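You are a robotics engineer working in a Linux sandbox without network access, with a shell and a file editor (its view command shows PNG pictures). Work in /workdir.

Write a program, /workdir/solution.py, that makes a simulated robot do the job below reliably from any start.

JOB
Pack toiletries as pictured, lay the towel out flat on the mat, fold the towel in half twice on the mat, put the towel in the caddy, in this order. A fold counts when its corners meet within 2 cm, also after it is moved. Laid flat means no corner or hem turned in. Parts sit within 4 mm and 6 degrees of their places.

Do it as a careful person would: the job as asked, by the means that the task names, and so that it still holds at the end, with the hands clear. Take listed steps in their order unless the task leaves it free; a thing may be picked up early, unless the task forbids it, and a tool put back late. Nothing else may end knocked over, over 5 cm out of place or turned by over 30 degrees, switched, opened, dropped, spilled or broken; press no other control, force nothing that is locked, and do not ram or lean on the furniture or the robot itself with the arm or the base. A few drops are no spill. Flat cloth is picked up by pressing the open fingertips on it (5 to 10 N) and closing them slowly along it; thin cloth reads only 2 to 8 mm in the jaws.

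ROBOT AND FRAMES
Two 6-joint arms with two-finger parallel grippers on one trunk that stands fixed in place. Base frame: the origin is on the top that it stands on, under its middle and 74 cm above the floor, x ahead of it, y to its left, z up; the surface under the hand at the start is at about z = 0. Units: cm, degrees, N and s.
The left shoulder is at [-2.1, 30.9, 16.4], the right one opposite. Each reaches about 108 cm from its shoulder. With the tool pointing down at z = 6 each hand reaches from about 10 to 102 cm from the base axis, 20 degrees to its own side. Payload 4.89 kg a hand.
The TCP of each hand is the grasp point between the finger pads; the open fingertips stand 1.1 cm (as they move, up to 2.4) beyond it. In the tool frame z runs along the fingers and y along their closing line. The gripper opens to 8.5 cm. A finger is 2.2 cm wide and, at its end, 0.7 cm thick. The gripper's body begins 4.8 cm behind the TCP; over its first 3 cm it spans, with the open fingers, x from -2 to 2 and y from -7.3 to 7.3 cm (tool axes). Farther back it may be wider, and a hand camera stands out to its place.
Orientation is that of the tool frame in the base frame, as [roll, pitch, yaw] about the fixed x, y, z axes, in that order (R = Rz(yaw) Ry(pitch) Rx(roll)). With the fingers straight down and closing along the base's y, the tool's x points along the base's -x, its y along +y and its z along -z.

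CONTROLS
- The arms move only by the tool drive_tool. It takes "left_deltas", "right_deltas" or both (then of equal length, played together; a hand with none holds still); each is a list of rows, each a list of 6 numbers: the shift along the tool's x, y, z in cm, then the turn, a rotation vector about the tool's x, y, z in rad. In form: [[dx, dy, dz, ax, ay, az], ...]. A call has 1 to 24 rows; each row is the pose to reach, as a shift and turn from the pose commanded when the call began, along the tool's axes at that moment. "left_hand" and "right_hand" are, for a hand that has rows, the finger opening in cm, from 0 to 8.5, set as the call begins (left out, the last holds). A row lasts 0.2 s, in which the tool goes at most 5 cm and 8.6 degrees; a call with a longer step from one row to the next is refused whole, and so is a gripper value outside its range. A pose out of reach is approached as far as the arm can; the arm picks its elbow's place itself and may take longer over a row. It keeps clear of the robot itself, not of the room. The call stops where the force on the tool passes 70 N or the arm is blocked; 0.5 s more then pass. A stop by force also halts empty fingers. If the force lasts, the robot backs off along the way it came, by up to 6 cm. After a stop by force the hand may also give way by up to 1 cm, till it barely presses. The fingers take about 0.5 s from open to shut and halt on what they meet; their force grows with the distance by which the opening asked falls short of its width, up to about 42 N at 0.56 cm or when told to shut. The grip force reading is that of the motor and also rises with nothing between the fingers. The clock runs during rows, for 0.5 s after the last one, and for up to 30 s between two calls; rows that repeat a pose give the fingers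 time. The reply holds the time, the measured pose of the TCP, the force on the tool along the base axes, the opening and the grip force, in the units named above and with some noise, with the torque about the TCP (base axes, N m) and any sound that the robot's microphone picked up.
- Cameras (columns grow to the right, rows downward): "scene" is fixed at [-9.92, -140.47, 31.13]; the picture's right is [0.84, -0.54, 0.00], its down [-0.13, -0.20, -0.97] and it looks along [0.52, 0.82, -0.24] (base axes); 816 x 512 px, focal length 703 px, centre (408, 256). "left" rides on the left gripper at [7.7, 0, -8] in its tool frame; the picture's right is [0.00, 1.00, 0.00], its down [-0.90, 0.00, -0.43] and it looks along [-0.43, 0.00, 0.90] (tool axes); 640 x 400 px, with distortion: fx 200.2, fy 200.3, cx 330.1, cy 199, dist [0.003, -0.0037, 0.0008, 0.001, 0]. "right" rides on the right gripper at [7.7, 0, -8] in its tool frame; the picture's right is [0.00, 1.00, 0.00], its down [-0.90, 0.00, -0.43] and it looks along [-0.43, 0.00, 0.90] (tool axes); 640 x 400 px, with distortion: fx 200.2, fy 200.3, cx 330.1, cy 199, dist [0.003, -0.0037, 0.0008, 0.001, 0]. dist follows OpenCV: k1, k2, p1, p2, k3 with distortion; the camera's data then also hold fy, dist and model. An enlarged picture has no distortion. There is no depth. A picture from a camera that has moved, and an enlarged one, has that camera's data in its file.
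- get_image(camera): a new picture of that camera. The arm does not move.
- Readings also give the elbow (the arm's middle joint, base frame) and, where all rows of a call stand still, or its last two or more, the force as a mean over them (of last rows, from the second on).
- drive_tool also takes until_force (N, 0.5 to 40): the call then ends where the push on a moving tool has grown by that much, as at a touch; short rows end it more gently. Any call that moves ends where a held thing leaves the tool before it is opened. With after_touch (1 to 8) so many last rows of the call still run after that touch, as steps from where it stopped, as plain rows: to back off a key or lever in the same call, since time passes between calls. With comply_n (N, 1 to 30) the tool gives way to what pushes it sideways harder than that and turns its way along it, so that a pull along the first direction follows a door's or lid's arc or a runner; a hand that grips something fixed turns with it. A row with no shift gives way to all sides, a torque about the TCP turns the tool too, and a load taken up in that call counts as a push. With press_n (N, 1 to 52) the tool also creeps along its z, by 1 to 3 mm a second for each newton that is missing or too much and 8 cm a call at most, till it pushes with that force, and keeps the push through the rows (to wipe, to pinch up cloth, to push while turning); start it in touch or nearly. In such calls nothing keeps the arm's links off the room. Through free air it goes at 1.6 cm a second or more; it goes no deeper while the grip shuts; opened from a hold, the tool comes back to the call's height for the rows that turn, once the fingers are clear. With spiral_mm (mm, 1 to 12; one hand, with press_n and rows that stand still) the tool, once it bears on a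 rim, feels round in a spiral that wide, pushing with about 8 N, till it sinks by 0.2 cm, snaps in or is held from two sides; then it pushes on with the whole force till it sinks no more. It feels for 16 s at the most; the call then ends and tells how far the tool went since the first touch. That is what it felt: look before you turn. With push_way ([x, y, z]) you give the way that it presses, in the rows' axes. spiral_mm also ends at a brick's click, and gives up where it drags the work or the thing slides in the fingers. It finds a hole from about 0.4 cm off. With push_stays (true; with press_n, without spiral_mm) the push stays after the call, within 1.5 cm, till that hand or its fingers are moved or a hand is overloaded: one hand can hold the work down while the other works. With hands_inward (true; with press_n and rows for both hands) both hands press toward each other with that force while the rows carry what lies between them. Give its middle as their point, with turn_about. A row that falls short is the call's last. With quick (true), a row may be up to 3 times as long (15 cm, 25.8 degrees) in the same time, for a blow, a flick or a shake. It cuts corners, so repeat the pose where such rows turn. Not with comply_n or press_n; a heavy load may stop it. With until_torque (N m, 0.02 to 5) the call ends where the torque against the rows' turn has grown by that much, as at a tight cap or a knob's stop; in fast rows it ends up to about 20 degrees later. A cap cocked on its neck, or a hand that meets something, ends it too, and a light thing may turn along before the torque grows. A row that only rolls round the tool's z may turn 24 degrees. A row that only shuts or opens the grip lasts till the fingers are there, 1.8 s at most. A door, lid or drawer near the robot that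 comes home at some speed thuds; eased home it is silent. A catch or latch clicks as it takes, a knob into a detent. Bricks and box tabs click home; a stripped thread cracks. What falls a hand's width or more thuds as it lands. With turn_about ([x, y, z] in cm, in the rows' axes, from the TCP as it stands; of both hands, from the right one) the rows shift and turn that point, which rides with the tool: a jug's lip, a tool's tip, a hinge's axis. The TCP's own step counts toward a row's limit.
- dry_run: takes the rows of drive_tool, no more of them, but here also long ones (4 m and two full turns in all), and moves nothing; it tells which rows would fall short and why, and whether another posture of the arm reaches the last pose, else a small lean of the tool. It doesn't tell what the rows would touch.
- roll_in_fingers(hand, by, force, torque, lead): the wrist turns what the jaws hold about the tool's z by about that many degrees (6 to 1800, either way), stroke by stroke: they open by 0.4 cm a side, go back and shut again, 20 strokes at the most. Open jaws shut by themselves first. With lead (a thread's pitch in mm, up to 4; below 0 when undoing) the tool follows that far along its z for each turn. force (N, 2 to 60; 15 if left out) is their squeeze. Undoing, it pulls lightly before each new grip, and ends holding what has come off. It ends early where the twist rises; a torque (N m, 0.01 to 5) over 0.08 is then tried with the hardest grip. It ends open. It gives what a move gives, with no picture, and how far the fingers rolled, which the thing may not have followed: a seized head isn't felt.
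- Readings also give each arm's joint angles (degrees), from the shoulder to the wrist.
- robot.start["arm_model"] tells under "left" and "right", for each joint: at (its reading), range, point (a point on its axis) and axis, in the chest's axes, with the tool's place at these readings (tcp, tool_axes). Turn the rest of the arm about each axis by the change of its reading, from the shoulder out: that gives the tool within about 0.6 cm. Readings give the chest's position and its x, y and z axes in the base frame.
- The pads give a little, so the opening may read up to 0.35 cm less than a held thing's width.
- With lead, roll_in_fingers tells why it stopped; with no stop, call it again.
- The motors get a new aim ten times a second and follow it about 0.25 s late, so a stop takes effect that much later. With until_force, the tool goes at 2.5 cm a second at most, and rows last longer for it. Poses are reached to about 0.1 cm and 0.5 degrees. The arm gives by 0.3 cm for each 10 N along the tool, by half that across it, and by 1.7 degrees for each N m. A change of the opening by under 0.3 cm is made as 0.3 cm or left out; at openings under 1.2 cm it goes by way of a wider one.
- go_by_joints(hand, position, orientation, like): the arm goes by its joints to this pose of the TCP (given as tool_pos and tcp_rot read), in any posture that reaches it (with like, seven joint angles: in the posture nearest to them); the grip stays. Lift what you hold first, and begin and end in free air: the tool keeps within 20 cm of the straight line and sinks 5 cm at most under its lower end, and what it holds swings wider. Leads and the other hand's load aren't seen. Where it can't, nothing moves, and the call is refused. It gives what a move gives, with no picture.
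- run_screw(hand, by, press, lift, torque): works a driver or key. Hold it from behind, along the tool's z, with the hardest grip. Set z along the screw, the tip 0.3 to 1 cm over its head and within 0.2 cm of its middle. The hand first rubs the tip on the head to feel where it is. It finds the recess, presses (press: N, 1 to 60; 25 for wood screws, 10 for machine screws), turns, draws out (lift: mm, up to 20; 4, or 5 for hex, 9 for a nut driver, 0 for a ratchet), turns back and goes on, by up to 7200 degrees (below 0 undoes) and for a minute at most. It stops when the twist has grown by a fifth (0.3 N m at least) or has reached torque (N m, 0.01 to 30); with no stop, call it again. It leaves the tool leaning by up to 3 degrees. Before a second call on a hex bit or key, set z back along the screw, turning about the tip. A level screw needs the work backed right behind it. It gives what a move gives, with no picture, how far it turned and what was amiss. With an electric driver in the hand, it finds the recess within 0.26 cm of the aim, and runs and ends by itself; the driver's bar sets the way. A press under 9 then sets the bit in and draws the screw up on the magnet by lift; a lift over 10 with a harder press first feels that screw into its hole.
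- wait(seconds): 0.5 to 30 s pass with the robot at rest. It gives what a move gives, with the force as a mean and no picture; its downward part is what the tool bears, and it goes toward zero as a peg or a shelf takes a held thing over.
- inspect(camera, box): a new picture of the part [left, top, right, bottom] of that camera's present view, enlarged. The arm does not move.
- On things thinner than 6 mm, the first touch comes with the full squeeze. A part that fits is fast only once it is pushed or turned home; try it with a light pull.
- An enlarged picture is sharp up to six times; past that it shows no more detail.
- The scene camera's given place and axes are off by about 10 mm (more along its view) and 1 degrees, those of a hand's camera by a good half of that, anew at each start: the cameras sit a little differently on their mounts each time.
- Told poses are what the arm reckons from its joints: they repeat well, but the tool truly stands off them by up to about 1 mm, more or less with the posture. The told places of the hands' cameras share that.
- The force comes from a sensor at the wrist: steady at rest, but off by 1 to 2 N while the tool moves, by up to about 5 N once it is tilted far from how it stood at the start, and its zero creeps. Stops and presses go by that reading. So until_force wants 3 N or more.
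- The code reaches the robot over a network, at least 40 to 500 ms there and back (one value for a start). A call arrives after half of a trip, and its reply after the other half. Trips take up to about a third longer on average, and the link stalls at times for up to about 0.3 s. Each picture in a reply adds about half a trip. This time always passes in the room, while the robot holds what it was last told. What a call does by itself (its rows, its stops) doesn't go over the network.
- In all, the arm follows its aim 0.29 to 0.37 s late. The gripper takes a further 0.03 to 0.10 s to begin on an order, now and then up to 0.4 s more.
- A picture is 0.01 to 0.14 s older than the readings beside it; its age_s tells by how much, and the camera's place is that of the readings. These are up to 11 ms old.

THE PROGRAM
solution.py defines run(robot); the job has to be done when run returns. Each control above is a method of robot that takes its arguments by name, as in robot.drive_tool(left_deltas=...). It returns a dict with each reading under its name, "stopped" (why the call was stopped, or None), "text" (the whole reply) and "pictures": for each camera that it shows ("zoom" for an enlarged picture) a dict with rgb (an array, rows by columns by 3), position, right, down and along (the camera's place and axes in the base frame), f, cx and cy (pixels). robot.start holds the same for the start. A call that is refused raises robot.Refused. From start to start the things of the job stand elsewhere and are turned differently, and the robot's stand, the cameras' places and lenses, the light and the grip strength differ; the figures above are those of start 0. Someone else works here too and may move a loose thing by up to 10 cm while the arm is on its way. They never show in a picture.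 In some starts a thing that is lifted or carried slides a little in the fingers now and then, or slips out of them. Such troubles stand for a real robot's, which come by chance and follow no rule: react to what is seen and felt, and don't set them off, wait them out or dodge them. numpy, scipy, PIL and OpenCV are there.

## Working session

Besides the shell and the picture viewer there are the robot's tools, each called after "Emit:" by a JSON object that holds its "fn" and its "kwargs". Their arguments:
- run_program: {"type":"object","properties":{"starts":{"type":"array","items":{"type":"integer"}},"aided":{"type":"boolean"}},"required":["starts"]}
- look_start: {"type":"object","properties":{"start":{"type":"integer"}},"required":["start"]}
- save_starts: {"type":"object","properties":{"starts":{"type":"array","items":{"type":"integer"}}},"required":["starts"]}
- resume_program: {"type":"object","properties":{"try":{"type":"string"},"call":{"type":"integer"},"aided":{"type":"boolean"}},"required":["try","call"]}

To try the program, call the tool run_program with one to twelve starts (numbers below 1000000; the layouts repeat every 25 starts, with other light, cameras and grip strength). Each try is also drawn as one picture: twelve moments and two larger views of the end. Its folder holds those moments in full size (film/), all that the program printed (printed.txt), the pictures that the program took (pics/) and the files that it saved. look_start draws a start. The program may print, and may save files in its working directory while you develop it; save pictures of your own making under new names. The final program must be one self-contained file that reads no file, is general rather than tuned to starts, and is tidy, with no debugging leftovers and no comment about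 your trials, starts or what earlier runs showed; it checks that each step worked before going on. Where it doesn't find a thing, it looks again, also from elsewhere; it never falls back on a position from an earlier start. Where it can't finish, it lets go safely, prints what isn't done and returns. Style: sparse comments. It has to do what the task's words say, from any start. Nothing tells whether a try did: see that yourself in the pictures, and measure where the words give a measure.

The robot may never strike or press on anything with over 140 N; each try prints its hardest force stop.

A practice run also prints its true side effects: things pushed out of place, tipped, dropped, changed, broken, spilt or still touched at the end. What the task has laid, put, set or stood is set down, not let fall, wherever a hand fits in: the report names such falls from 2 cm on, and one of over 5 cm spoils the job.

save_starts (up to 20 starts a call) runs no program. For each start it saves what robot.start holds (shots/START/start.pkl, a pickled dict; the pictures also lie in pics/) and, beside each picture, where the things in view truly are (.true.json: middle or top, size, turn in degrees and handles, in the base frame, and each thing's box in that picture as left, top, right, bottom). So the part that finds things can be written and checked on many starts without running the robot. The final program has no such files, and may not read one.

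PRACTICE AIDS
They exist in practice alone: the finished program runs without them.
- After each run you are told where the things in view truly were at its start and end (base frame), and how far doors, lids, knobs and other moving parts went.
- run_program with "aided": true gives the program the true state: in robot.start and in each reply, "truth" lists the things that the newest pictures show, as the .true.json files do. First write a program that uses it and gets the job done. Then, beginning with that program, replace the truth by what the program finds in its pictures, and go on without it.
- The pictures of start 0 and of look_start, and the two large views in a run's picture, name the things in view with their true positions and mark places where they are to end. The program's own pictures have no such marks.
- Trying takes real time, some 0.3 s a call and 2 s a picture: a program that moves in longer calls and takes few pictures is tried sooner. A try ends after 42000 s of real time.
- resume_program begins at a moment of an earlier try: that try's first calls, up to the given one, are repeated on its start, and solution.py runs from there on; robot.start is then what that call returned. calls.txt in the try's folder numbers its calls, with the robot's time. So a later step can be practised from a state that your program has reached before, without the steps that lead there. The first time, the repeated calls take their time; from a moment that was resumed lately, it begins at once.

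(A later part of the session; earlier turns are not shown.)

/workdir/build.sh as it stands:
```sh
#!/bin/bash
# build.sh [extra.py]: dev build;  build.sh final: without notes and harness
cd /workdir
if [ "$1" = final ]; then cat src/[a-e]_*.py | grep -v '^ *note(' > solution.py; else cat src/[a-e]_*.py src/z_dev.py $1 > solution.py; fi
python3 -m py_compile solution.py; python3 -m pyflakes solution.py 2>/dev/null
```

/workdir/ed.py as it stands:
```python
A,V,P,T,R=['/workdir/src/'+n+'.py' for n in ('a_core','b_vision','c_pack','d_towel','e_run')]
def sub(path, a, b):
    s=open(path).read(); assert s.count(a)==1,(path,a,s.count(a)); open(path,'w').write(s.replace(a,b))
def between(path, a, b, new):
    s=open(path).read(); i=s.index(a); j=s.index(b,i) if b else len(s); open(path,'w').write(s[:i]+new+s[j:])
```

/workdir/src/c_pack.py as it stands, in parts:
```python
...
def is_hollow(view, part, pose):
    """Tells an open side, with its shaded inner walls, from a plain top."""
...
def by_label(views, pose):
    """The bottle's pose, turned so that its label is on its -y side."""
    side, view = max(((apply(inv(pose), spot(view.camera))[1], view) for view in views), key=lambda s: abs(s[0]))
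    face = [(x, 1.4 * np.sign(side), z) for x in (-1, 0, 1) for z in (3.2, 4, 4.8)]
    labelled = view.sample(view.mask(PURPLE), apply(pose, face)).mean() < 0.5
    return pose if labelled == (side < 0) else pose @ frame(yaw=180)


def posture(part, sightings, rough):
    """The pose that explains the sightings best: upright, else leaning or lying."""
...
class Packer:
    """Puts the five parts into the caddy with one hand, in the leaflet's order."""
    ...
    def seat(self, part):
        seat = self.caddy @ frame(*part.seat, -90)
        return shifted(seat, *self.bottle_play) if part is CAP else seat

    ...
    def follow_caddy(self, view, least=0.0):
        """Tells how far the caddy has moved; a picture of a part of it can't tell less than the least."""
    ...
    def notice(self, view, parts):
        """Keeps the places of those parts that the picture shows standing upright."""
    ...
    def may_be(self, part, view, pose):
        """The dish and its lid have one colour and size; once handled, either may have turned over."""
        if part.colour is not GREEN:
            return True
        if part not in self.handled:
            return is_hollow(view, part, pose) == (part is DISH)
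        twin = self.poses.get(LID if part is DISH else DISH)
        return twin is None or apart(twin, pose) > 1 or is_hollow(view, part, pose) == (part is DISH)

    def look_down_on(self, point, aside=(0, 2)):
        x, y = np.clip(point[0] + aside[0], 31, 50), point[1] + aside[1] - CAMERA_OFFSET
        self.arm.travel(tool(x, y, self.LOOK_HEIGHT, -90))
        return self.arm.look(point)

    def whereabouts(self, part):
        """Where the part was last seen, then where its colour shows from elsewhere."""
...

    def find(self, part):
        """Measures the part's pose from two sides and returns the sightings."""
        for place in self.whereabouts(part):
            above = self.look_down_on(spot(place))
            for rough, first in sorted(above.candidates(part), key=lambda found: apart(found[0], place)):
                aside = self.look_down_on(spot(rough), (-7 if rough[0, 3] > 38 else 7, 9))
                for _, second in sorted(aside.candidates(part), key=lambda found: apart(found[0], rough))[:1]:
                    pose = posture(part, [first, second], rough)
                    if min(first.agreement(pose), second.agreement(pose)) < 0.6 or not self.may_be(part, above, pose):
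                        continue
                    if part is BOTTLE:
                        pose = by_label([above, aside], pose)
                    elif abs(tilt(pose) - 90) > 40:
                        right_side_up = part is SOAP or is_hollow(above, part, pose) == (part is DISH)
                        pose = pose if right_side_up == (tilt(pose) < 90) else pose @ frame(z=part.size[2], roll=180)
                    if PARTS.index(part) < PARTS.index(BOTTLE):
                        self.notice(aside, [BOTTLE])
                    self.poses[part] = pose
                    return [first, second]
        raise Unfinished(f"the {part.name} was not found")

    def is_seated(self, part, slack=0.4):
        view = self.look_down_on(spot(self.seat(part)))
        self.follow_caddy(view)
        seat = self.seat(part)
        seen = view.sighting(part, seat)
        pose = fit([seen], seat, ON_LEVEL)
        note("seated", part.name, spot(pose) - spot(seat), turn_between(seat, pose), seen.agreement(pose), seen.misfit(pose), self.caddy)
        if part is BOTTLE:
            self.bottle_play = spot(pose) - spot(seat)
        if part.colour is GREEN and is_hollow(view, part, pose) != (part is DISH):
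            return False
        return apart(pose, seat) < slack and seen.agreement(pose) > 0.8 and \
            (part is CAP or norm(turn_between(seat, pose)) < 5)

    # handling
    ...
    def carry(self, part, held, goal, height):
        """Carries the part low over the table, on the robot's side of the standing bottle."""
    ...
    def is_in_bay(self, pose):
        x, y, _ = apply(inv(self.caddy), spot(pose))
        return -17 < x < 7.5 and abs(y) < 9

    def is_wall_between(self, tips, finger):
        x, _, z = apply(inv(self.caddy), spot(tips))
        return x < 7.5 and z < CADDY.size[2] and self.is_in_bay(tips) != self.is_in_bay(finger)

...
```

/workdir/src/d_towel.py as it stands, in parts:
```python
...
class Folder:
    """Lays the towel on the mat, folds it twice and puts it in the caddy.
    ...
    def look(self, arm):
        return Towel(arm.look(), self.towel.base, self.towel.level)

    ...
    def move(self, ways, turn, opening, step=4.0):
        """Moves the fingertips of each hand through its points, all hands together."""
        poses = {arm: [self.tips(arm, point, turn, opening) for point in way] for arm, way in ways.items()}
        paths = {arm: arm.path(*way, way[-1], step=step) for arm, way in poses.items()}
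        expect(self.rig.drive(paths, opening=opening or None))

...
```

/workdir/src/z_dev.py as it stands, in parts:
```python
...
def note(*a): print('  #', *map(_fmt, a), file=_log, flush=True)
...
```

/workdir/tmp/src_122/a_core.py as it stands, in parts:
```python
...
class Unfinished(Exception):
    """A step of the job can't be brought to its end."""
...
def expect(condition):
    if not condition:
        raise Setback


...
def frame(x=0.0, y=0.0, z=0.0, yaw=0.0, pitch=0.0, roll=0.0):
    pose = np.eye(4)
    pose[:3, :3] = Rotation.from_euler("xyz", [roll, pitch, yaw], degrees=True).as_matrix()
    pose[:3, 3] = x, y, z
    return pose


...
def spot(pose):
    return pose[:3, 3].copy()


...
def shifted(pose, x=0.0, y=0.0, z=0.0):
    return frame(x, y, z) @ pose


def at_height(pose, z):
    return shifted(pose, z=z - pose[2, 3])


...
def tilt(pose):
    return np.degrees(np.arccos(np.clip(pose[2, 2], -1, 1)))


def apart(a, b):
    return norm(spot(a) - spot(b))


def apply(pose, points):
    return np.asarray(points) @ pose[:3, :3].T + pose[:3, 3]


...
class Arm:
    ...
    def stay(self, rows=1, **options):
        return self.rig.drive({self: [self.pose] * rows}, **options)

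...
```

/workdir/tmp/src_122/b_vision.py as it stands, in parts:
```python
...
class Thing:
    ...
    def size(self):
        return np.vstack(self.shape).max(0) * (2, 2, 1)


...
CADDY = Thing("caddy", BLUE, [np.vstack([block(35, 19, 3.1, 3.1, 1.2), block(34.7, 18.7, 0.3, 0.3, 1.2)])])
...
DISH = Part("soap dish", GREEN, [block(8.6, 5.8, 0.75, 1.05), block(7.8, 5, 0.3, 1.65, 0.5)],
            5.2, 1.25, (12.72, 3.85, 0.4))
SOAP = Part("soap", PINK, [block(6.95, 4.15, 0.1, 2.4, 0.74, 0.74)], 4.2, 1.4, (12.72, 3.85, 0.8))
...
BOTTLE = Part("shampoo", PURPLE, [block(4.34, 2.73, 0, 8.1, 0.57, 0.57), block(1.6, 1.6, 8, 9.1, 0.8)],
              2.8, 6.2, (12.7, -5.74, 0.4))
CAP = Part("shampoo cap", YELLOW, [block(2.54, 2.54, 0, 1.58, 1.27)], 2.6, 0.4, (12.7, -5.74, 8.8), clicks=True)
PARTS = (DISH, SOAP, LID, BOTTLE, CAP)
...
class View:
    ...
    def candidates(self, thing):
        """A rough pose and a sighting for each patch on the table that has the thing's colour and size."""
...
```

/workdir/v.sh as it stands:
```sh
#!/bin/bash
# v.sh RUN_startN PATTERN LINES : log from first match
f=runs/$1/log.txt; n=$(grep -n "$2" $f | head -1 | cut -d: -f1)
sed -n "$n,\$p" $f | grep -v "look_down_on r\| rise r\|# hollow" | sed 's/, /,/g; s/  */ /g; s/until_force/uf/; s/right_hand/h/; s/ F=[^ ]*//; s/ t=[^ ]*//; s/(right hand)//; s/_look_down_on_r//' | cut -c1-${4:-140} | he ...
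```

```bash
cd /workdir && for s in 520 34 323 519 307 313 521 508; do echo "== $s"; cat runs/126_start$s/printed.txt | head -3; ./v.sh 126_start$s "TAG .dish lid" 26 170; done
```

```text
== 520
Not done: packing the toiletries; laying out, folding and stowing the towel (the dish lid would not go into its place).
 # TAG [dish lid k0.40]
74 _drop r p=[33.77,-90.05,7.26] r=[-179.8,-0.4,84.5] o=6.75 g=0.1 {'h': 6.7} 
 = soap dish lid [33.0,-89.8,2.9] -95.0 35
 # SETBACK _drop:raise Setback
w077
 # seated dish lid [ 0.39 -0.35 0. ] [ 0. 0. -0.46] 0.78 2.78 [ 26.85 -92.09 0. -5.75]
w079
w081
 # upright dish lid [ 33.11 -89.77 1.21 82.48] 3.46
 # other [ 33.59 -89.79 2.06 -95.49] 32.92 0.31
 # resettle dish lid [ 33.06 -89.74 2.88 -95.49] [8.62 5.82 1.95] 0 [ 27.65 -89.16 1.37 -95.75]
82 resettle r p=[32.25,-89.71,14.6] r=[146.9,0.6,84.2] o=7.88 g=0.0 {'h': 7.8} 
 # blocked [-0.84 0.08]
 # slide [ 33.06 -89.74 2.88 -95.49] 32.92 [ 30.97 -89.53 2.88 -95.49]
84 slide r p=[32.59,-89.67,14.58] r=[179.7,-0.2,174.5] o=4.17 g=0.1 {'h': 4.1} 
85 slide r p=[32.51,-89.73,7.74] r=[-179.9,0.0,174.5] o=4.17 g=0.0 {'uf': 6} 
86 slide r p=[32.51,-89.72,6.8] r=[-180.0,0.0,174.5] o=4.2 g=0.1 {'uf': 4} STOP row 5 : touch 
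87 slide r p=[30.1,-89.51,6.19] r=[-179.9,0.0,174.5] o=4.17 g=0.1 {'press_n': 3} 
 # SETBACK make_room:raise Setback
w090
 # seated dish lid [ 0.39 -0.35 0. ] [ 0. 0. -0.98] 0.79 2.81 [ 26.84 -92.08 0. -5.77]
w092
w094
 # upright dish lid [ 33.21 -89.71 0.92 84.4 ] 2.55
 # other [ 33.6 -89.75 2.14 -95.74] 33.39 0.34
 # resettle dish lid [ 33.07 -89.7 2.96 -95.74] [8.62 5.82 1.95] 0 [ 27.64 -89.14 1.37 -95.77]
== 34
 # TAG [dish lid k0.18]
74 _drop r p=[37.83,-90.75,7.28] r=[179.9,0.0,86.4] o=6.76 g=0.0 {'h': 6.7} 
 = soap dish lid [37.8,-91.0,1.5] -94.0 0
 # SETBACK _drop:raise Setback
w077
 # seated dish lid [ 0.29 -0.36 0. ] [ 0. 0. -0.08] 0.79 2.62 [ 33.25 -92.78 0. -3.76]
w079
w081
 # upright dish lid [ 37.74 -90.94 0.39 86.2 ] 0.72
82 pick r p=[37.75,-90.96,14.52] r=[180.0,-0.1,86.4] o=7.56 g=0.0 {'h': 7.5} 
83 pick r p=[37.76,-90.96,5.61] r=[180.0,-0.1,86.4] o=7.56 g=0.1 {'uf': 8} 
w084_pick_r
 # close [ 37.75 -90.93 0.36 86.18] [[0.2 0.98] [1.38 0.93] [0.17 0.98]]
 # blocked [-1. 0.07]
 # slide [ 37.75 -90.93 1.33 -93.82] 0.00 [ 35.26 -90.77 1.33 -93.82]
86 slide r p=[37.78,-90.92,14.49] r=[-179.8,-0.1,175.8] o=4.14 g=0.1 {'h': 4.1} 
87 slide r p=[37.71,-90.95,6.38] r=[-179.9,-0.1,176.2] o=4.14 g=0.1 {'uf': 6} 
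88 slide r p=[37.72,-90.95,4.73] r=[-179.9,-0.1,176.2] o=4.14 g=0.1 {'uf': 4} STOP row 6 : touch 
89 slide r p=[34.94,-90.73,4.71] r=[-179.9,0.1,176.2] o=4.22 g=1.0 {'press_n': 3} 
 = soap dish lid [35.2,-90.7,1.5] -93.0 0
 # SETBACK make_room:raise Setback
w092
 # seated dish lid [ 0.3 -0.32 0. ] [0. 0. 0.16] 0.80 2.64 [ 33.25 -92.79 0. -3.78]
w094
w096
 # upright dish lid [ 35.2 -90.62 0.45 86.69] 0.23
== 323
 # TAG [dish lid k0.46]
74 _drop r p=[43.42,-40.23,7.24] r=[-179.8,-0.3,89.0] o=6.75 g=0.1 {'h': 6.7} 
 = soap dish lid [42.3,-40.2,3.1] -91.0 39
 # SETBACK _drop:raise Setback
w077
 # seated dish lid [-0.1 -0.39 0. ] [0. 0. 2.41] 0.79 3.59 [ 36.06 -42.97 0. -1.26]
w079
w081
 # upright dish lid [ 43.68 -39.44 5.35 -179.91] 3.65
 # other [ 43.62 -39.44 5.59 -0.21] 2.65 3.43
 # resettle dish lid [ 43.68 -39.44 6.33 0.09] [8.62 5.82 1.95] 0 [ 36.62 -39.98 1.37 -91.26]
82 resettle r p=[43.64,-39.46,14.51] r=[-179.9,-0.2,179.9] o=7.88 g=0.0 {'h': 7.8} 
83 grip r p=[43.74,-39.46,7.72] r=[179.8,0.2,179.9] o=7.88 g=0.1 {'uf': 6} 
84 grip r p=[43.74,-39.46,7.72] r=[179.8,0.2,179.9] o=5.17 g=0.0 {'h': 5.1} 
 = soap dish lid [42.1,-40.2,3.0] -91.0 37
85 grip r p=[43.74,-39.46,7.71] r=[179.8,0.2,179.9] o=8.36 g=0.0 {'h': 8.3} 
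 # SETBACK grip:raise Setback
w088
 # seated dish lid [ 0.2 -0.36 0. ] [ 0. 0. -0.58] 0.80 3.73 [ 36.08 -42.98 0. -1.26]
w090
w092
 # upright dish lid [ 42.32 -40.14 1. 89.12] 3.21
 # other [ 42.76 -40.2 2.14 -91.26] 34.54 2.16
w094
 # upright dish lid [ 48.98 -39.46 -0.74 88.27] 1.51
 # other [ 48.85 -39.51 -0.49 88.42] 17.41 1.21
== 519
Not done: packing the toiletries; laying out, folding and stowing the towel (the dish lid was not found).
 # TAG [dish lid k0.44]
75 _drop r p=[43.73,-34.67,7.23] r=[179.8,0.3,87.6] o=6.79 g=0.1 {'h': 6.7} 
 = soap dish lid [42.8,-34.6,3.1] -92.0 39
 # SETBACK _drop:raise Setback
w078
 # seated dish lid [ 0.37 -0.24 0. ] [ 0. 0. -0.5] 0.81 3.03 [ 36.47 -37.1 0. -2.57]
w080
w082
 # upright dish lid [ 44.26 -33.62 5.42 -178.13] 3.87
 # other [ 44.38 -33.53 5.29 -178.65] 9.81 3.52
 # resettle dish lid [ 44.26 -33.62 6.39 1.87] [8.62 5.82 1.95] 0 [ 37.1 -34.12 1.37 -92.57]
83 resettle r p=[44.3,-33.58,14.39] r=[-179.9,-0.1,-178.0] o=7.87 g=0.2 {'h': 7.8} 
84 grip r p=[44.24,-33.66,7.86] r=[-179.9,-0.1,-178.0] o=7.87 g=0.1 {'uf': 6} 
85 grip r p=[44.23,-33.66,7.86] r=[-179.9,-0.1,-178.0] o=5.09 g=0.1 {'h': 5.1} 
86 grip r p=[44.23,-33.66,7.86] r=[-179.9,-0.1,-178.0] o=8.4 g=0.0 {'h': 8.3} 
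 # SETBACK grip:raise Setback
w089
 # seated dish lid [ 0.37 -0.25 0. ] [ 0. 0. -0.45] 0.80 2.83 [ 36.47 -37.1 0. -2.56]
w091
w093
 # upright dish lid [ 43.01 -34.56 1.1 88.39] 3.28
 # other [ 43.45 -34.64 2.23 -92.27] 36.97 2.15
w095
 # upright dish lid [ 49.39 -33.8 -0.62 86.98] 2.89
 # other [ 49.54 -33.88 -0.74 86.17] 7.40 2.67
96 whereabouts r p=[37.95,-31.1,26.01] r=[179.9,-0.2,89.9] o=8.4 g=0.0 {'h': 8.5} 
== 307
Not done: packing the toiletries; laying out, folding and stowing the towel (the dish lid would not go into its place).
 # TAG [dish lid k0.28]
75 _drop r p=[41.65,-40.97,7.29] r=[179.8,0.2,90.7] o=6.77 g=0.1 {'h': 6.7} 
 = soap dish lid [41.3,-41.0,2.7] -89.0 28
 # SETBACK _drop:raise Setback
w078
 # seated dish lid [-0.23 -0.27 0. ] [0. 0. 0.38] 0.79 2.75 [ 36.24 -43.56 0. 0.87]
w080
w082
 # upright dish lid [ 41.25 -40.9 1.46 90.89] 1.05
 # other [ 41.74 -40.91 1.72 -89.16] 28.10 0.25
 # resettle dish lid [ 41.28 -40.92 2.58 -89.16] [8.62 5.82 1.95] 0 [ 36.69 -40.55 1.37 -89.13]
83 resettle r p=[40.63,-40.95,14.55] r=[152.2,0.0,90.9] o=7.88 g=0.1 {'h': 7.8} 
 # blocked [-0.88 -0.01]
 # slide [ 41.28 -40.92 2.58 -89.16] 28.10 [ 39.08 -40.95 2.58 -89.16]
85 slide r p=[40.9,-40.94,14.47] r=[-180.0,0.4,-179.4] o=4.16 g=0.1 {'h': 4.1} 
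86 slide r p=[40.78,-40.92,7.6] r=[179.9,0.3,-178.9] o=4.16 g=0.1 {'uf': 6} 
87 slide r p=[40.89,-40.93,6.47] r=[-180.0,0.1,-179.0] o=4.16 g=0.6 {'uf': 4} STOP row 5 : touch 
88 slide r p=[38.32,-40.95,5.46] r=[-180.0,0.0,-179.0] o=4.16 g=0.1 {'press_n': 3} 
 # SETBACK make_room:raise Setback
w091
 # seated dish lid [-0.21 -0.25 0. ] [0. 0. 0.46] 0.80 2.64 [ 36.23 -43.57 0. 0.86]
w093
w095
 # upright dish lid [ 41.36 -40.94 1.15 90.8 ] 1.24
 # other [ 40.78 -40.93 3.49 -89.16] 152.23 0.28
 # resettle dish lid [ 41.23 -40.93 2.63 -89.16] [8.62 5.82 1.95] 0 [ 36.69 -40.56 1.37 -89.14]
== 313
Not done: packing the toiletries; laying out, folding and stowing the towel (the dish lid would not go into its place).
 # TAG [dish lid k0.32]
74 _drop r p=[40.28,-89.15,7.26] r=[-180.0,0.2,94.6] o=6.76 g=0.0 {'h': 6.7} 
 = soap dish lid [39.1,-88.6,2.7] -87.0 28
 # SETBACK _drop:raise Setback
w077
 # seated dish lid [-0.28 -0.26 0. ] [0. 0. 0.33] 0.79 2.57 [ 34.59 -92.2 0. 4.21]
w079
w081
 # upright dish lid [ 39.13 -88.68 1.46 92.92] 1.54
 # other [ 39.62 -88.63 1.76 -86.87] 28.22 0.39
 # resettle dish lid [ 39.16 -88.64 2.62 -86.87] [8.62 5.82 1.95] 0 [ 34.87 -89.17 1.38 -85.79]
82 resettle r p=[38.49,-88.66,14.49] r=[151.6,1.2,92.6] o=7.85 g=0.1 {'h': 7.8} 
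 # blocked [-0.88 -0.05]
 # slide [ 39.16 -88.64 2.62 -86.87] 28.22 [ 36.96 -88.76 2.62 -86.87]
84 slide r p=[38.72,-88.65,14.55] r=[179.7,0.1,-177.0] o=4.15 g=0.1 {'h': 4.1} 
85 slide r p=[38.65,-88.67,7.55] r=[-179.8,-0.4,-176.5] o=4.15 g=0.0 {'uf': 6} 
86 slide r p=[38.64,-88.67,6.5] r=[-179.9,-0.4,-176.5] o=4.15 g=0.5 {'uf': 4} STOP row 5 : touch 
 = soap dish lid [39.1,-88.6,2.7] -87.0 27
87 slide r p=[36.14,-88.83,5.48] r=[-179.9,0.1,-177.0] o=4.15 g=0.1 {'press_n': 3} 
 # SETBACK make_room:raise Setback
w090
 # seated dish lid [-0.25 -0.23 0. ] [ 0. 0. -0.07] 0.80 2.53 [ 34.61 -92.22 0. 4.23]
w092
w094
 # upright dish lid [ 39.26 -88.6 1.17 93.12] 1.58
 # other [ 38.64 -88.61 3.53 -86.53] 151.75 0.47
== 521
Not done: packing the toiletries; laying out, folding and stowing the towel (the dish lid would not go into its place).
 # TAG [dish lid k0.27]
74 _drop r p=[36.67,-89.87,7.33] r=[179.9,0.1,92.2] o=6.8 g=0.1 {'h': 6.7} 
 = soap dish lid [36.1,-89.3,2.7] -91.0 28
 # SETBACK _drop:raise Setback
w077
 # seated dish lid [-0.28 -0.29 0. ] [0. 0. 0.92] 0.81 3.24 [ 31.47 -92.54 0. 2.18]
w079
w081
 # upright dish lid [ 35.99 -89.33 1.85 88.63] 1.98
 # other [ 36.51 -89.3 1.78 -91.34] 25.95 0.35
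 # resettle dish lid [ 36.08 -89.29 2.66 -91.34] [8.62 5.82 1.95] 0 [ 31.85 -89.52 1.37 -87.82]
82 resettle r p=[35.46,-89.3,14.56] r=[154.1,0.1,88.4] o=7.88 g=0.0 {'h': 7.8} 
 # blocked [-0.9 0.02]
 # slide [ 36.08 -89.29 2.66 -91.34] 25.95 [ 33.84 -89.24 2.66 -91.34]
84 slide r p=[35.66,-89.28,14.5] r=[179.8,-0.3,178.6] o=4.08 g=0.1 {'h': 4.1} 
85 slide r p=[35.69,-89.27,7.64] r=[179.8,0.2,178.5] o=4.08 g=0.0 {'uf': 6} 
86 slide r p=[35.67,-89.28,6.47] r=[-179.8,0.2,179.0] o=4.08 g=0.4 {'uf': 4} STOP row 5 : touch 
87 slide r p=[33.12,-89.23,5.51] r=[-179.7,0.1,179.0] o=4.08 g=0.1 {'press_n': 3} 
 # SETBACK make_room:raise Setback
w090
 # seated dish lid [-0.21 -0.29 0. ] [0. 0. 0.99] 0.81 3.59 [ 31.45 -92.55 0. 2.16]
w092
w094
 # upright dish lid [ 36.14 -89.29 1.39 88.79] 2.33
 # other [ 36.51 -89.31 1.83 88.57] 26.02 0.20
 # resettle dish lid [ 36.08 -89.31 2.71 -91.43] [8.62 5.82 1.95] 0 [ 31.84 -89.53 1.37 -87.84]
== 508
Not done: packing the toiletries; laying out, folding and stowing the towel (the dish lid would not go into its place).
 # TAG [dish lid k0.29]
95 _drop r p=[36.72,-59.79,7.24] r=[179.9,0.1,85.3] o=6.79 g=0.1 {'h': 6.7} 
 = soap dish lid [36.1,-59.1,2.7] -96.0 28
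 # SETBACK _drop:raise Setback
w098
 # seated dish lid [ 0.13 -0.31 0. ] [ 0. 0. -0.09] 0.80 2.81 [ 30.92 -61.84 0. -4.51]
w100
w102
 # upright dish lid [ 36. -59.13 1.48 83.04] 2.39
 # other [ 36.44 -59.17 1.8 -96.63] 26.25 0.31
 # resettle dish lid [ 36.02 -59.13 2.67 -96.63] [8.62 5.82 1.95] 0 [ 31.66 -58.89 1.37 -94.51]
103 resettle r p=[35.41,-59.06,14.47] r=[153.4,-0.7,83.6] o=7.88 g=0.1 {'h': 7.8} 
 # blocked [-0.89 0.1 ]
 # slide [ 36.02 -59.13 2.67 -96.63] 26.25 [ 33.79 -58.87 2.67 -96.63]
105 slide r p=[35.58,-59.09,14.56] r=[179.9,-0.4,173.4] o=4.09 g=0.0 {'h': 4.1} 
106 slide r p=[35.59,-59.1,7.56] r=[-179.7,-0.1,173.4] o=4.09 g=0.1 {'uf': 6} 
107 slide r p=[35.6,-59.13,6.34] r=[179.9,0.3,173.4] o=4.09 g=0.3 {'uf': 4} STOP row 5 : touch 
 = soap dish lid [36.2,-59.1,2.7] -96.0 28
108 slide r p=[33.04,-58.85,5.5] r=[179.9,0.3,173.4] o=4.09 g=0.1 {'press_n': 3} 
 # SETBACK make_room:raise Setback
w111
 # seated dish lid [ 0.12 -0.29 0. ] [ 0. 0. -0.27] 0.81 2.83 [ 30.93 -61.89 0. -4.5 ]
w113
w115
 # upright dish lid [ 36.1 -59.1 1.35 83.76] 2.04
 # other [ 36.46 -59.14 1.88 -96.7 ] 26.49 0.20
```

```bash
cd /workdir && cp -r src tmp/src_126 && cat > tmp/e.py <<'EOF'
from ed import *
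sub(P, """        return twin is None or apart(twin, pose) > 1 or is_hollow(view, part, pose) == (part is DISH)""",
"""        return twin is None or norm((twin - pose)[:2, 3]) > 1.2 or is_hollow(view, part, pose) == (part is DISH)""")
sub(P, """        x, _, z = apply(inv(self.caddy), spot(tips))
        return x < 7.5 and z < CADDY.size[2] and self.is_in_bay(tips) != self.is_in_bay(finger)""",
"""        x = apply(inv(self.caddy), spot(tips))[0]
        return x < 7.5 and finger[2, 3] < CADDY.size[2] and self.is_in_bay(tips) != self.is_in_bay(finger)""")
between(P, "    def find(self, part):", "    def is_seated(", '''    def find(self, part):
        """Measures the part's pose from two sides and returns the sightings."""
        for place in self.whereabouts(part):
            above = self.look_down_on(spot(place))
            for rough, first in sorted(above.candidates(part), key=lambda found: apart(found[0], place)):
                agreement, pose, second = self.second_look(part, rough, first)
                if agreement < 0.6 or not self.may_be(part, above, pose):
                    continue
                if part is BOTTLE:
                    pose = by_label([above, second.view], pose)
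                elif abs(tilt(pose) - 90) > 40:
                    right_side_up = part is SOAP or is_hollow(above, part, pose) == (part is DISH)
                    pose = pose if right_side_up == (tilt(pose) < 90) else pose @ frame(z=part.size[2], roll=180)
                if PARTS.index(part) < PARTS.index(BOTTLE):
                    self.notice(second.view, [BOTTLE])
                self.poses[part] = pose
                return [first, second]
        raise Unfinished(f"the {part.name} was not found")

    def second_look(self, part, rough, first):
        """Agreement, pose and sighting from one side; a fallen part may stand out only from the other."""
        best, side = (0, None, None), -7 if rough[0, 3] > 38 else 7
        for x in (side, -side):
            view = self.look_down_on(spot(rough), (x, 9))
            for _, second in sorted(view.candidates(part), key=lambda found: apart(found[0], rough))[:1]:
                pose = posture(part, [first, second], rough)
                agreement = min(first.agreement(pose), second.agreement(pose))
                note("agree", agreement)
                if agreement > best[0]:
                    best = agreement, pose, second
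            if best[0] > (0.85 if part in self.handled else 0.6):
                break
        return best

''')
EOF
PYTHONPATH=. python3 tmp/e.py
cat > tmp/dc.py <<'EOF'
Folder.run = lambda self: None
_place = Packer.place
_dropped = set()
def _drop(self, part, held):
    if part in _dropped or part in (BOTTLE, DISH): return _place(self, part, held)
    _dropped.add(part)
    rng = np.random.default_rng(int(abs(self.arm.mount[0, 3]) * 1e5) + len(_dropped))
    arm = self.arm
    above = max(self.CARRY_HEIGHT, part.seat[2] + 2.2) - part.seat[2]
    self.carry(part, held, self.caddy @ frame(2.7, 2, self.CARRY_HEIGHT, -90), self.CARRY_HEIGHT)
    self.follow_caddy(arm.look(), 0.5)
    goal = self.seat(part) @ inv(held)
    a, b = at_height(arm.pose, goal[2, 3] + above), shifted(goal, z=above)
    k = rng.uniform(0.35, 0.95) if part is CAP else rng.uniform(0.15, 0.6)
    expect(arm.move(a, shifted(a, *k * (spot(b) - spot(a))), step=1.6))
    note('TAG', f'[{part.name} k{k:.2f}]')
    arm.stay(opening=part.grip_width + 0.8)
    raise Setback
Packer.place = _drop
EOF
./build.sh tmp/dc.py; cat s2.py | head -40
```

```text
# s2.py RUN: offsets (c0)(c2)(c3) from c1 in the towel's own axes (x toward fold-1 crease, y toward fold-2 crease)
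import sys,glob,re,ast,numpy as np
f=lambda v:'(%.1f %.1f)'%tuple(v[:2])
def rot(e,a): a=np.radians(a); return e[:,:2]@np.array([[np.cos(a),-np.sin(a)],[np.sin(a),np.cos(a)]])
for d in sorted(glob.glob('runs/%s_*'%sys.argv[1]),key=lambda s:int(s.split('start')[1].split('_')[0])):
    out=[d.split('start')[1]+':']; prev=None; c=None; cad=None
    for l in open(d+'/log.txt'):
        m=re.match(r'(\d+) ',l)
        if m: n=m.group(1)
        if l.startswith('      = towel'): c=np.array(ast.literal_eval(l[l.index('[['):l.index(']]')+2])); top=l[l.index(']]')+2:].split()[0]
        if l.startswith('      = caddy ['): cad=ast.literal_eval(l[l.index('['):l.index(']')+1])
        s=None
        if c is not None:
            if '# STAGE once' in l: s=f'once {f(c[3]-c[0])}{f(c[2]-c[1])}'
            m=re.search('# STAGE (twice|stowed)',l)
            if m:
                e=rot(c-c[1],dict(twice=0,stowed=-90)[m.group(1)])
                s=('twice' if 'twice' in l else 'END')+f' {f(e[0])}{f(e[2])}{f(e[3])} ={max(np.linalg.norm((a-b)[:2]) for a in c for b in c):.1f} t{top}'
                if 'stowed' in l: s+=' c1'+f(c[1]-cad)
        elif re.search('STAGE (once|twice|stowed)',l): s=l.split()[2]
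        if '# STAGE flat' in l: out.append('f')
        if s and s!=prev: out.append(f'@{n} '+s); prev=s
        elif s: out.append('.')
        if re.search(r'^\d+ pinch',l) and "'press_n'" in l: out.append('p'+re.search(r' o=(\S+)',l).group(1))
        if 'STAGE scooped' in l: out.append('s'+l.split()[3])
        if 'SETBACK' in l: out.append(f'SB@{n}:'+l.split()[2].split(':')[0])
        if 'UNFINISHED' in l or 'Error' in l: out.append(l.strip()[:70])
        if 'STOP' in l and 'touch' not in l: out.append(f'STOP@{n}')
        if 'out of reach' in l: out.append(f'REACH@{n}')
        if '# TAG' in l: out.append(l.split('TAG')[1].strip())
    print(*out)
```

Emit:
{"fn": "run_program", "kwargs": {"starts": [520,34,323,519,307,313,521,508], "aided": true}}

```text
start 520: the program ran to its end; ended at 372 s after 209 calls; force stops 0; side effects: none; picture: runs/127_start520/film.png
truly, at the start (base frame, cm): caddy middle [26.9, -92.2, 1.6], turned -95.0 degrees; soap dish middle [31.5, -68.5, 1.3], turned -90.0 degrees; pink soap middle [40.0, -68.5, 1.6], turned -85.0 degrees; travel shampoo middle [46.0, -76.6, 5.1], turned 0.0 degrees; soap dish lid middle [48.3, -68.5, 1.5], turned -90.0 degrees; shampoo cap middle [35.0, -76.6, 1.3], turned 90.0 degrees; towel middle [32.4, -21.6, 0.4], its own corners [[18.9, 1.6, 0.6], [17.9, -42.5, 0.4], [45.4, -44.2, 0.4], [46.3, -0.2, 0.3]], 100% lying open; mat top [38.5, -33.0, 0.2], turned -90.0 degrees; caddy top [22.2, -91.8, 0.4], turned -95.0 degrees; mosquito trap middle [47.0, 4.5, 6.8], turned -90.0 degrees; emergency lantern middle [47.3, 16.4, 7.5], turned -90.0 degrees; white toiletry tray middle [40.0, -71.0, 0.6], turned -90.0 degrees; green lead middle [32.0, 13.8, 0.2]; wifi router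 middle [48.1, 27.8, 7.3], turned -90.0 degrees; yellow lead middle [22.5, 10.3, 0.2]
truly, at the end (base frame, cm): caddy middle [27.5, -92.1, 1.6], turned -96.0 degrees; soap dish middle [40.5, -89.5, 1.3], turned -96.0 degrees; travel shampoo middle [39.6, -99.1, 5.1], turned -96.0 degrees; soap dish lid middle [40.5, -89.5, 2.6], turned -96.0 degrees; shampoo cap middle [39.6, -99.1, 9.5], turned 22.0 degrees; towel middle [32.4, -21.6, 0.4], its own corners [[18.9, 1.6, 0.6], [17.9, -42.5, 0.4], [45.4, -44.2, 0.4], [46.3, -0.2, 0.3]], 100% lying open; mat top [38.5, -33.0, 0.2], turned -90.0 degrees; caddy top [22.8, -91.6, 0.4], turned -96.0 degrees; battery pack middle [47.1, 61.2, 6.9], turned -90.0 degrees; caddy leaflet middle [64.6, -82.0, 13.3], turned -90.0 degrees; charging chart middle [63.9, 39.0, 18.7], turned -90.0 degrees; white toiletry tray middle [40.0, -71.0, 0.6], turned -90.0 degrees

start 34: the program ran to its end; ended at 392 s after 230 calls; force stops 0; side effects: none; picture: runs/127_start34/film.png
truly, at the start (base frame, cm): caddy middle [33.3, -92.8, 1.6], turned -93.0 degrees; soap dish middle [28.5, -68.5, 1.3], turned -91.0 degrees; pink soap middle [37.0, -68.7, 1.6], turned -86.0 degrees; travel shampoo middle [42.8, -77.0, 5.1], turned -1.0 degrees; soap dish lid middle [45.3, -68.9, 1.5], turned -91.0 degrees; shampoo cap middle [31.8, -76.7, 1.3], turned 89.0 degrees; towel middle [42.1, -21.4, 0.4], its own corners [[27.9, 1.2, 0.3], [28.6, -43.0, 0.4], [56.2, -43.2, 0.4], [54.9, 0.8, 0.8]], 100% lying open; mat top [38.5, -33.0, 0.2], turned -90.0 degrees; caddy top [28.6, -92.5, 0.4], turned -93.0 degrees; mosquito trap middle [46.7, 4.6, 6.8], turned -93.0 degrees; emergency lantern middle [47.3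, 16.4, 7.5], turned -90.0 degrees; white toiletry tray middle [36.9, -71.2, 0.6], turned -91.0 degrees; green lead middle [32.0, 13.8, 0.2]; yellow lead middle [22.5, 10.3, 0.2]; wifi router middle [48.1, 27.8, 7.3], turned -90.0 degrees
truly, at the end (base frame, cm): caddy middle [33.4, -92.9, 1.6], turned -93.0 degrees; soap dish middle [46.2, -89.9, 1.3], turned -94.0 degrees; pink soap middle [46.2, -89.9, 2.0], turned -94.0 degrees; travel shampoo middle [45.8, -99.4, 5.1], turned -94.0 degrees; soap dish lid middle [46.2, -89.9, 2.6], turned -94.0 degrees; shampoo cap middle [45.8, -99.4, 9.5], turned 2.0 degrees; towel middle [42.1, -21.4, 0.4], its own corners [[27.9, 1.2, 0.3], [28.6, -43.0, 0.4], [56.2, -43.2, 0.4], [54.9, 0.8, 0.8]], 100% lying open; mat top [38.5, -33.0, 0.2], turned -90.0 degrees; caddy top [28.7, -92.6, 0.4], turned -93.0 degrees; caddy leaflet middle [64.3, -81.9, 13.3], turned -90.0 degrees; charging chart middle [63.9, 39.0, 18.7], turned -90.0 degrees; white toiletry tray middle [37.0, -71.3, 0.6], turned -91.0 degrees

start 323: the program ran to its end; ended at 368 s after 211 calls; force stops 0; side effects: none; picture: runs/127_start323/film.png
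truly, at the start (base frame, cm): caddy middle [36.0, -43.1, 1.6], turned -91.0 degrees; soap dish middle [31.5, -18.5, 1.3], turned -90.0 degrees; pink soap middle [40.0, -18.5, 1.6], turned -85.0 degrees; travel shampoo middle [46.0, -26.6, 5.1], turned 0.0 degrees; soap dish lid middle [48.3, -18.5, 1.5], turned -90.0 degrees; shampoo cap middle [35.0, -26.6, 1.3], turned 90.0 degrees; towel middle [33.5, 29.6, 0.4], its own corners [[16.9, 50.6, 0.4], [22.3, 6.8, 0.4], [49.8, 9.3, 0.4], [43.9, 52.7, 0.1]], 100% lying open; mat top [38.5, 17.0, 0.2], turned -90.0 degrees; caddy top [31.3, -43.0, 0.4], turned -91.0 degrees; caddy leaflet middle [64.6, -32.0, 13.3], turned -90.0 degrees; white toiletry tray middle [40.0, -21.0, 0.6], turned -90.0 degrees
truly, at the end (base frame, cm): caddy middle [36.0, -43.1, 1.6], turned -91.0 degrees; soap dish middle [48.8, -39.4, 1.3], turned -91.0 degrees; pink soap middle [47.4, -40.0, 3.1], turned -129.0 degrees; travel shampoo middle [46.0, -26.6, 5.1], turned 0.0 degrees; soap dish lid middle [48.3, -18.5, 1.5], turned -90.0 degrees; shampoo cap middle [35.0, -26.6, 1.3], turned 90.0 degrees; towel middle [33.5, 29.6, 0.4], its own corners [[16.9, 50.6, 0.4], [22.3, 6.8, 0.4], [49.8, 9.3, 0.4], [43.9, 52.7, 0.1]], 100% lying open; mat top [38.5, 17.0, 0.2], turned -90.0 degrees; caddy top [31.3, -43.0, 0.4], turned -91.0 degrees; caddy leaflet middle [64.6, -32.0, 13.3], turned -90.0 degrees; white toiletry tray middle [40.0, -21.0, 0.6], turned -90.0 degrees; mosquito trap middle [47.0, 54.8, 6.9], turned -90.0 degrees; emergency lantern middle [47.3, 66.4, 7.5], turned -90.0 degrees; green lead middle [32.0, 63.8, 0.2]; yellow lead middle [22.5, 60.3, 0.2]; wifi router middle [48.1, 77.8, 7.3], turned -90.0 degrees
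Not done: packing the toiletries; laying out, folding and stowing the towel (the soap would not go into its place).

start 519: the program ran to its end; ended at 494 s after 264 calls; force stops 0; side effects: none; picture: runs/127_start519/film.png
truly, at the start (base frame, cm): caddy middle [36.5, -37.1, 1.6], turned -92.0 degrees; soap dish middle [22.2, -14.2, 1.3], turned -87.0 degrees; pink soap middle [30.7, -13.8, 1.6], turned -82.0 degrees; travel shampoo middle [37.1, -21.6, 5.1], turned 3.0 degrees; soap dish lid middle [39.0, -13.4, 1.5], turned -87.0 degrees; shampoo cap middle [26.1, -22.1, 1.3], turned 93.0 degrees; towel middle [37.0, 34.7, 0.5], its own corners [[17.9, 53.5, 0.3], [27.9, 11.3, 0.4], [54.9, 16.2, 0.4], [44.6, 54.8, 2.0]], 100% lying open; mat top [38.5, 22.0, 0.2], turned -90.0 degrees; caddy top [31.8, -36.9, 0.4], turned -92.0 degrees; caddy leaflet middle [64.6, -27.0, 13.3], turned -90.0 degrees; white toiletry tray middle [30.8, -16.3, 0.6], turned -87.0 degrees
truly, at the end (base frame, cm): caddy middle [36.5, -37.2, 1.6], turned -92.0 degrees; soap dish middle [49.4, -33.9, 1.3], turned -93.0 degrees; pink soap middle [49.3, -33.8, 2.0], turned -93.0 degrees; travel shampoo middle [49.0, -43.5, 5.1], turned -92.0 degrees; soap dish lid middle [49.4, -33.9, 2.6], turned -93.0 degrees; shampoo cap middle [49.0, -43.5, 9.5], turned -86.0 degrees; towel middle [37.0, 34.7, 0.5], its own corners [[17.9, 53.5, 0.3], [27.9, 11.3, 0.4], [54.9, 16.2, 0.4], [44.6, 54.8, 2.0]], 100% lying open; mat top [38.5, 22.0, 0.2], turned -90.0 degrees; caddy top [31.8, -37.0, 0.4], turned -92.0 degrees; caddy leaflet middle [64.6, -27.0, 13.3], turned -90.0 degrees; mosquito trap middle [47.0, 59.5, 6.8], turned -90.0 degrees; emergency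 lantern middle [47.3, 71.4, 7.5], turned -90.0 degrees; green lead middle [32.0, 68.8, 0.2]; yellow lead middle [22.5, 65.3, 0.2]

start 307: the program ran to its end; ended at 865 s after 462 calls; force stops 0; side effects: none; picture: runs/127_start307/film.png
truly, at the start (base frame, cm): caddy middle [36.3, -43.5, 1.6], turned -89.0 degrees; soap dish middle [28.3, -19.2, 1.3], turned -95.0 degrees; pink soap middle [36.8, -19.9, 1.6], turned -90.0 degrees; travel shampoo middle [42.1, -28.5, 5.1], turned -5.0 degrees; soap dish lid middle [45.1, -20.6, 1.5], turned -95.0 degrees; shampoo cap middle [31.1, -27.6, 1.3], turned 85.0 degrees; towel middle [36.8, 28.9, 0.4], its own corners [[23.5, 52.1, 1.0], [22.3, 8.1, 0.4], [49.8, 6.4, 0.4], [50.6, 49.8, 0.5]], 100% lying open; mat top [38.5, 17.0, 0.2], turned -90.0 degrees; caddy top [31.6, -43.6, 0.4], turned -89.0 degrees; caddy leaflet middle [64.6, -32.0, 13.3], turned -90.0 degrees
truly, at the end (base frame, cm): caddy middle [36.4, -43.7, 1.6], turned -89.0 degrees; soap dish middle [49.0, -39.6, 1.3], turned -89.0 degrees; pink soap middle [49.1, -39.6, 2.0], turned 91.0 degrees; travel shampoo middle [49.3, -49.2, 5.1], turned -89.0 degrees; soap dish lid middle [49.0, -39.6, 2.6], turned -89.0 degrees; shampoo cap middle [49.3, -49.2, 9.5], turned -137.0 degrees; towel middle [36.8, 28.9, 0.4], its own corners [[23.5, 52.1, 1.0], [22.3, 8.1, 0.4], [49.8, 6.4, 0.4], [50.6, 49.8, 0.5]], 100% lying open; mat top [38.5, 17.0, 0.2], turned -90.0 degrees; caddy top [31.7, -43.8, 0.4], turned -89.0 degrees; caddy leaflet middle [64.6, -32.0, 13.3], turned -90.0 degrees; mosquito trap middle [47.0, 54.5, 6.8], turned -90.0 degrees; emergency lantern middle [47.3, 66.4, 7.5], turned -90.0 degrees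; green lead middle [32.0, 63.8, 0.2]; yellow lead middle [22.5, 60.3, 0.2]; wifi router middle [48.1, 77.8, 7.3], turned -90.0 degrees; white toiletry tray middle [36.6, -22.4, 0.6], turned -95.0 degrees

start 313: the program ran to its end; ended at 481 s after 230 calls; force stops 0; side effects: none; picture: runs/127_start313/film.png
truly, at the start (base frame, cm): caddy middle [34.4, -92.1, 1.6], turned -85.0 degrees; soap dish middle [31.5, -68.5, 1.3], turned -90.0 degrees; pink soap middle [40.0, -68.5, 1.6], turned -85.0 degrees; travel shampoo middle [46.0, -76.6, 5.1], turned 0.0 degrees; soap dish lid middle [48.3, -68.5, 1.5], turned -90.0 degrees; shampoo cap middle [35.0, -76.6, 1.3], turned 90.0 degrees; towel middle [31.7, -20.2, 0.4], its own corners [[19.1, 2.9, 0.6], [17.1, -41.0, 0.4], [44.6, -42.6, 0.4], [45.1, 0.7, 0.1]], 100% lying open; mat top [38.5, -33.0, 0.2], turned -90.0 degrees; caddy top [29.7, -92.5, 0.4], turned -85.0 degrees; mosquito trap middle [47.0, 4.6, 6.9], turned -89.0 degrees; white toiletry tray middle [40.0, -71.0, 0.6], turned -90.0 degrees; emergency lantern middle [47.3, 16.4, 7.5], turned -90.0 degrees; green lead middle [32.0, 13.8, 0.2]; yellow lead middle [22.5, 10.3, 0.2]; wifi router middle [48.1, 27.8, 7.3], turned -90.0 degrees; caddy leaflet middle [64.6, -82.0, 13.3], turned -90.0 degrees
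truly, at the end (base frame, cm): caddy middle [34.7, -92.3, 1.6], turned -86.0 degrees; soap dish middle [47.0, -87.5, 1.3], turned -86.0 degrees; pink soap middle [46.9, -87.7, 2.0], turned -86.0 degrees; travel shampoo middle [47.8, -97.1, 5.1], turned -86.0 degrees; soap dish lid middle [47.0, -87.5, 2.6], turned -86.0 degrees; shampoo cap middle [47.8, -97.1, 9.5], turned 51.0 degrees; towel middle [31.7, -20.2, 0.4], its own corners [[19.1, 2.9, 0.6], [17.1, -41.0, 0.4], [44.6, -42.6, 0.4], [45.1, 0.7, 0.1]], 100% lying open; mat top [38.5, -33.0, 0.2], turned -90.0 degrees; caddy top [30.0, -92.7, 0.4], turned -86.0 degrees; caddy leaflet middle [64.6, -82.0, 13.3], turned -90.0 degrees; battery pack middle [47.1, 61.2, 6.9], turned -90.0 degrees; charging chart middle [63.9, 39.0, 18.7], turned -90.0 degrees; white toiletry tray middle [40.0, -71.0, 0.6], turned -90.0 degrees

start 521: the program ran to its end; ended at 446 s after 238 calls; force stops 0; side effects: none; picture: runs/127_start521/film.png
truly, at the start (base frame, cm): caddy middle [31.5, -92.5, 1.6], turned -88.0 degrees; soap dish middle [28.0, -69.1, 1.3], turned -87.0 degrees; pink soap middle [36.5, -68.7, 1.6], turned -82.0 degrees; travel shampoo middle [42.9, -76.5, 5.1], turned 3.0 degrees; soap dish lid middle [44.8, -68.3, 1.5], turned -87.0 degrees; shampoo cap middle [31.9, -77.0, 1.3], turned 93.0 degrees; towel middle [33.7, -21.5, 0.4], its own corners [[20.0, 1.6, 0.7], [19.4, -42.5, 0.4], [46.9, -44.0, 0.4], [47.5, -0.2, 0.7]], 100% lying open; mat top [38.5, -33.0, 0.2], turned -90.0 degrees; caddy top [26.8, -92.7, 0.4], turned -88.0 degrees; mosquito trap middle [47.0, 4.5, 6.8], turned -90.0 degrees; emergency lantern middle [47.3, 16.4, 7.5], turned -90.0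 degrees; green lead middle [32.0, 13.8, 0.2]; wifi router middle [48.1, 27.8, 7.3], turned -90.0 degrees; yellow lead middle [22.5, 10.3, 0.2]; white toiletry tray middle [36.7, -71.2, 0.6], turned -87.0 degrees
truly, at the end (base frame, cm): caddy middle [31.5, -92.6, 1.6], turned -88.0 degrees; soap dish middle [44.0, -88.2, 1.3], turned -88.0 degrees; travel shampoo middle [44.4, -97.8, 5.1], turned -88.0 degrees; soap dish lid middle [44.0, -88.2, 2.6], turned -88.0 degrees; shampoo cap middle [44.4, -97.8, 9.5], turned -103.0 degrees; towel middle [33.7, -21.5, 0.4], its own corners [[20.0, 1.6, 0.7], [19.4, -42.5, 0.4], [46.9, -44.0, 0.4], [47.5, -0.2, 0.7]], 100% lying open; mat top [38.5, -33.0, 0.2], turned -90.0 degrees; caddy top [26.8, -92.7, 0.4], turned -88.0 degrees; caddy leaflet middle [64.5, -82.0, 13.3], turned -91.0 degrees; charging chart middle [63.9, 39.0, 18.7], turned -90.0 degrees; white toiletry tray middle [36.7, -71.2, 0.6], turned -87.0 degrees

start 508: the program ran to its end; ended at 701 s after 338 calls; force stops 0; side effects: none; picture: runs/127_start508/film.png
truly, at the start (base frame, cm): caddy middle [31.1, -61.9, 1.6], turned -94.0 degrees; soap dish middle [31.5, -38.5, 1.3], turned -90.0 degrees; pink soap middle [40.0, -38.5, 1.6], turned -85.0 degrees; travel shampoo middle [46.0, -46.6, 5.1], turned 0.0 degrees; soap dish lid middle [48.3, -38.5, 1.5], turned -90.0 degrees; shampoo cap middle [35.0, -46.6, 1.3], turned 90.0 degrees; towel middle [37.8, 10.8, 0.5], its own corners [[23.0, 33.2, 1.0], [25.0, -10.7, 0.4], [52.3, -10.6, 0.4], [48.9, 29.9, 1.5]], 99% lying open; mat top [38.5, -3.0, 0.2], turned -90.0 degrees; caddy top [26.4, -61.5, 0.4], turned -94.0 degrees
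truly, at the end (base frame, cm): caddy middle [35.1, -62.2, 1.6], turned -96.0 degrees; soap dish middle [48.0, -59.6, 1.3], turned -96.0 degrees; pink soap middle [47.9, -59.6, 2.0], turned -95.0 degrees; travel shampoo middle [47.1, -69.2, 5.1], turned -96.0 degrees; soap dish lid middle [48.0, -59.6, 2.6], turned -96.0 degrees; shampoo cap middle [47.1, -69.2, 9.5], turned -22.0 degrees; towel middle [37.8, 10.8, 0.5], its own corners [[23.0, 33.2, 1.0], [25.0, -10.7, 0.4], [52.3, -10.6, 0.4], [48.9, 29.9, 1.5]], 99% lying open; mat top [38.5, -3.0, 0.2], turned -90.0 degrees; caddy top [30.4, -61.8, 0.4], turned -96.0 degrees; caddy leaflet middle [64.6, -52.0, 13.3], turned -90.0 degrees; emergency lantern middle [47.3, 46.4, 7.5], turned -90.0 degrees; wifi router middle [48.1, 57.8, 7.3], turned -90.0 degrees; charging chart middle [63.8, 69.0, 18.7], turned -90.0 degrees; green small plug middle [34.2, 58.5, 0.5], turned 0.0 degrees; green wide plug middle [29.8, 58.7, 0.5], turned 0.0 degrees; yellow small plug middle [24.7, 54.2, 0.6], turned 0.0 degrees
```

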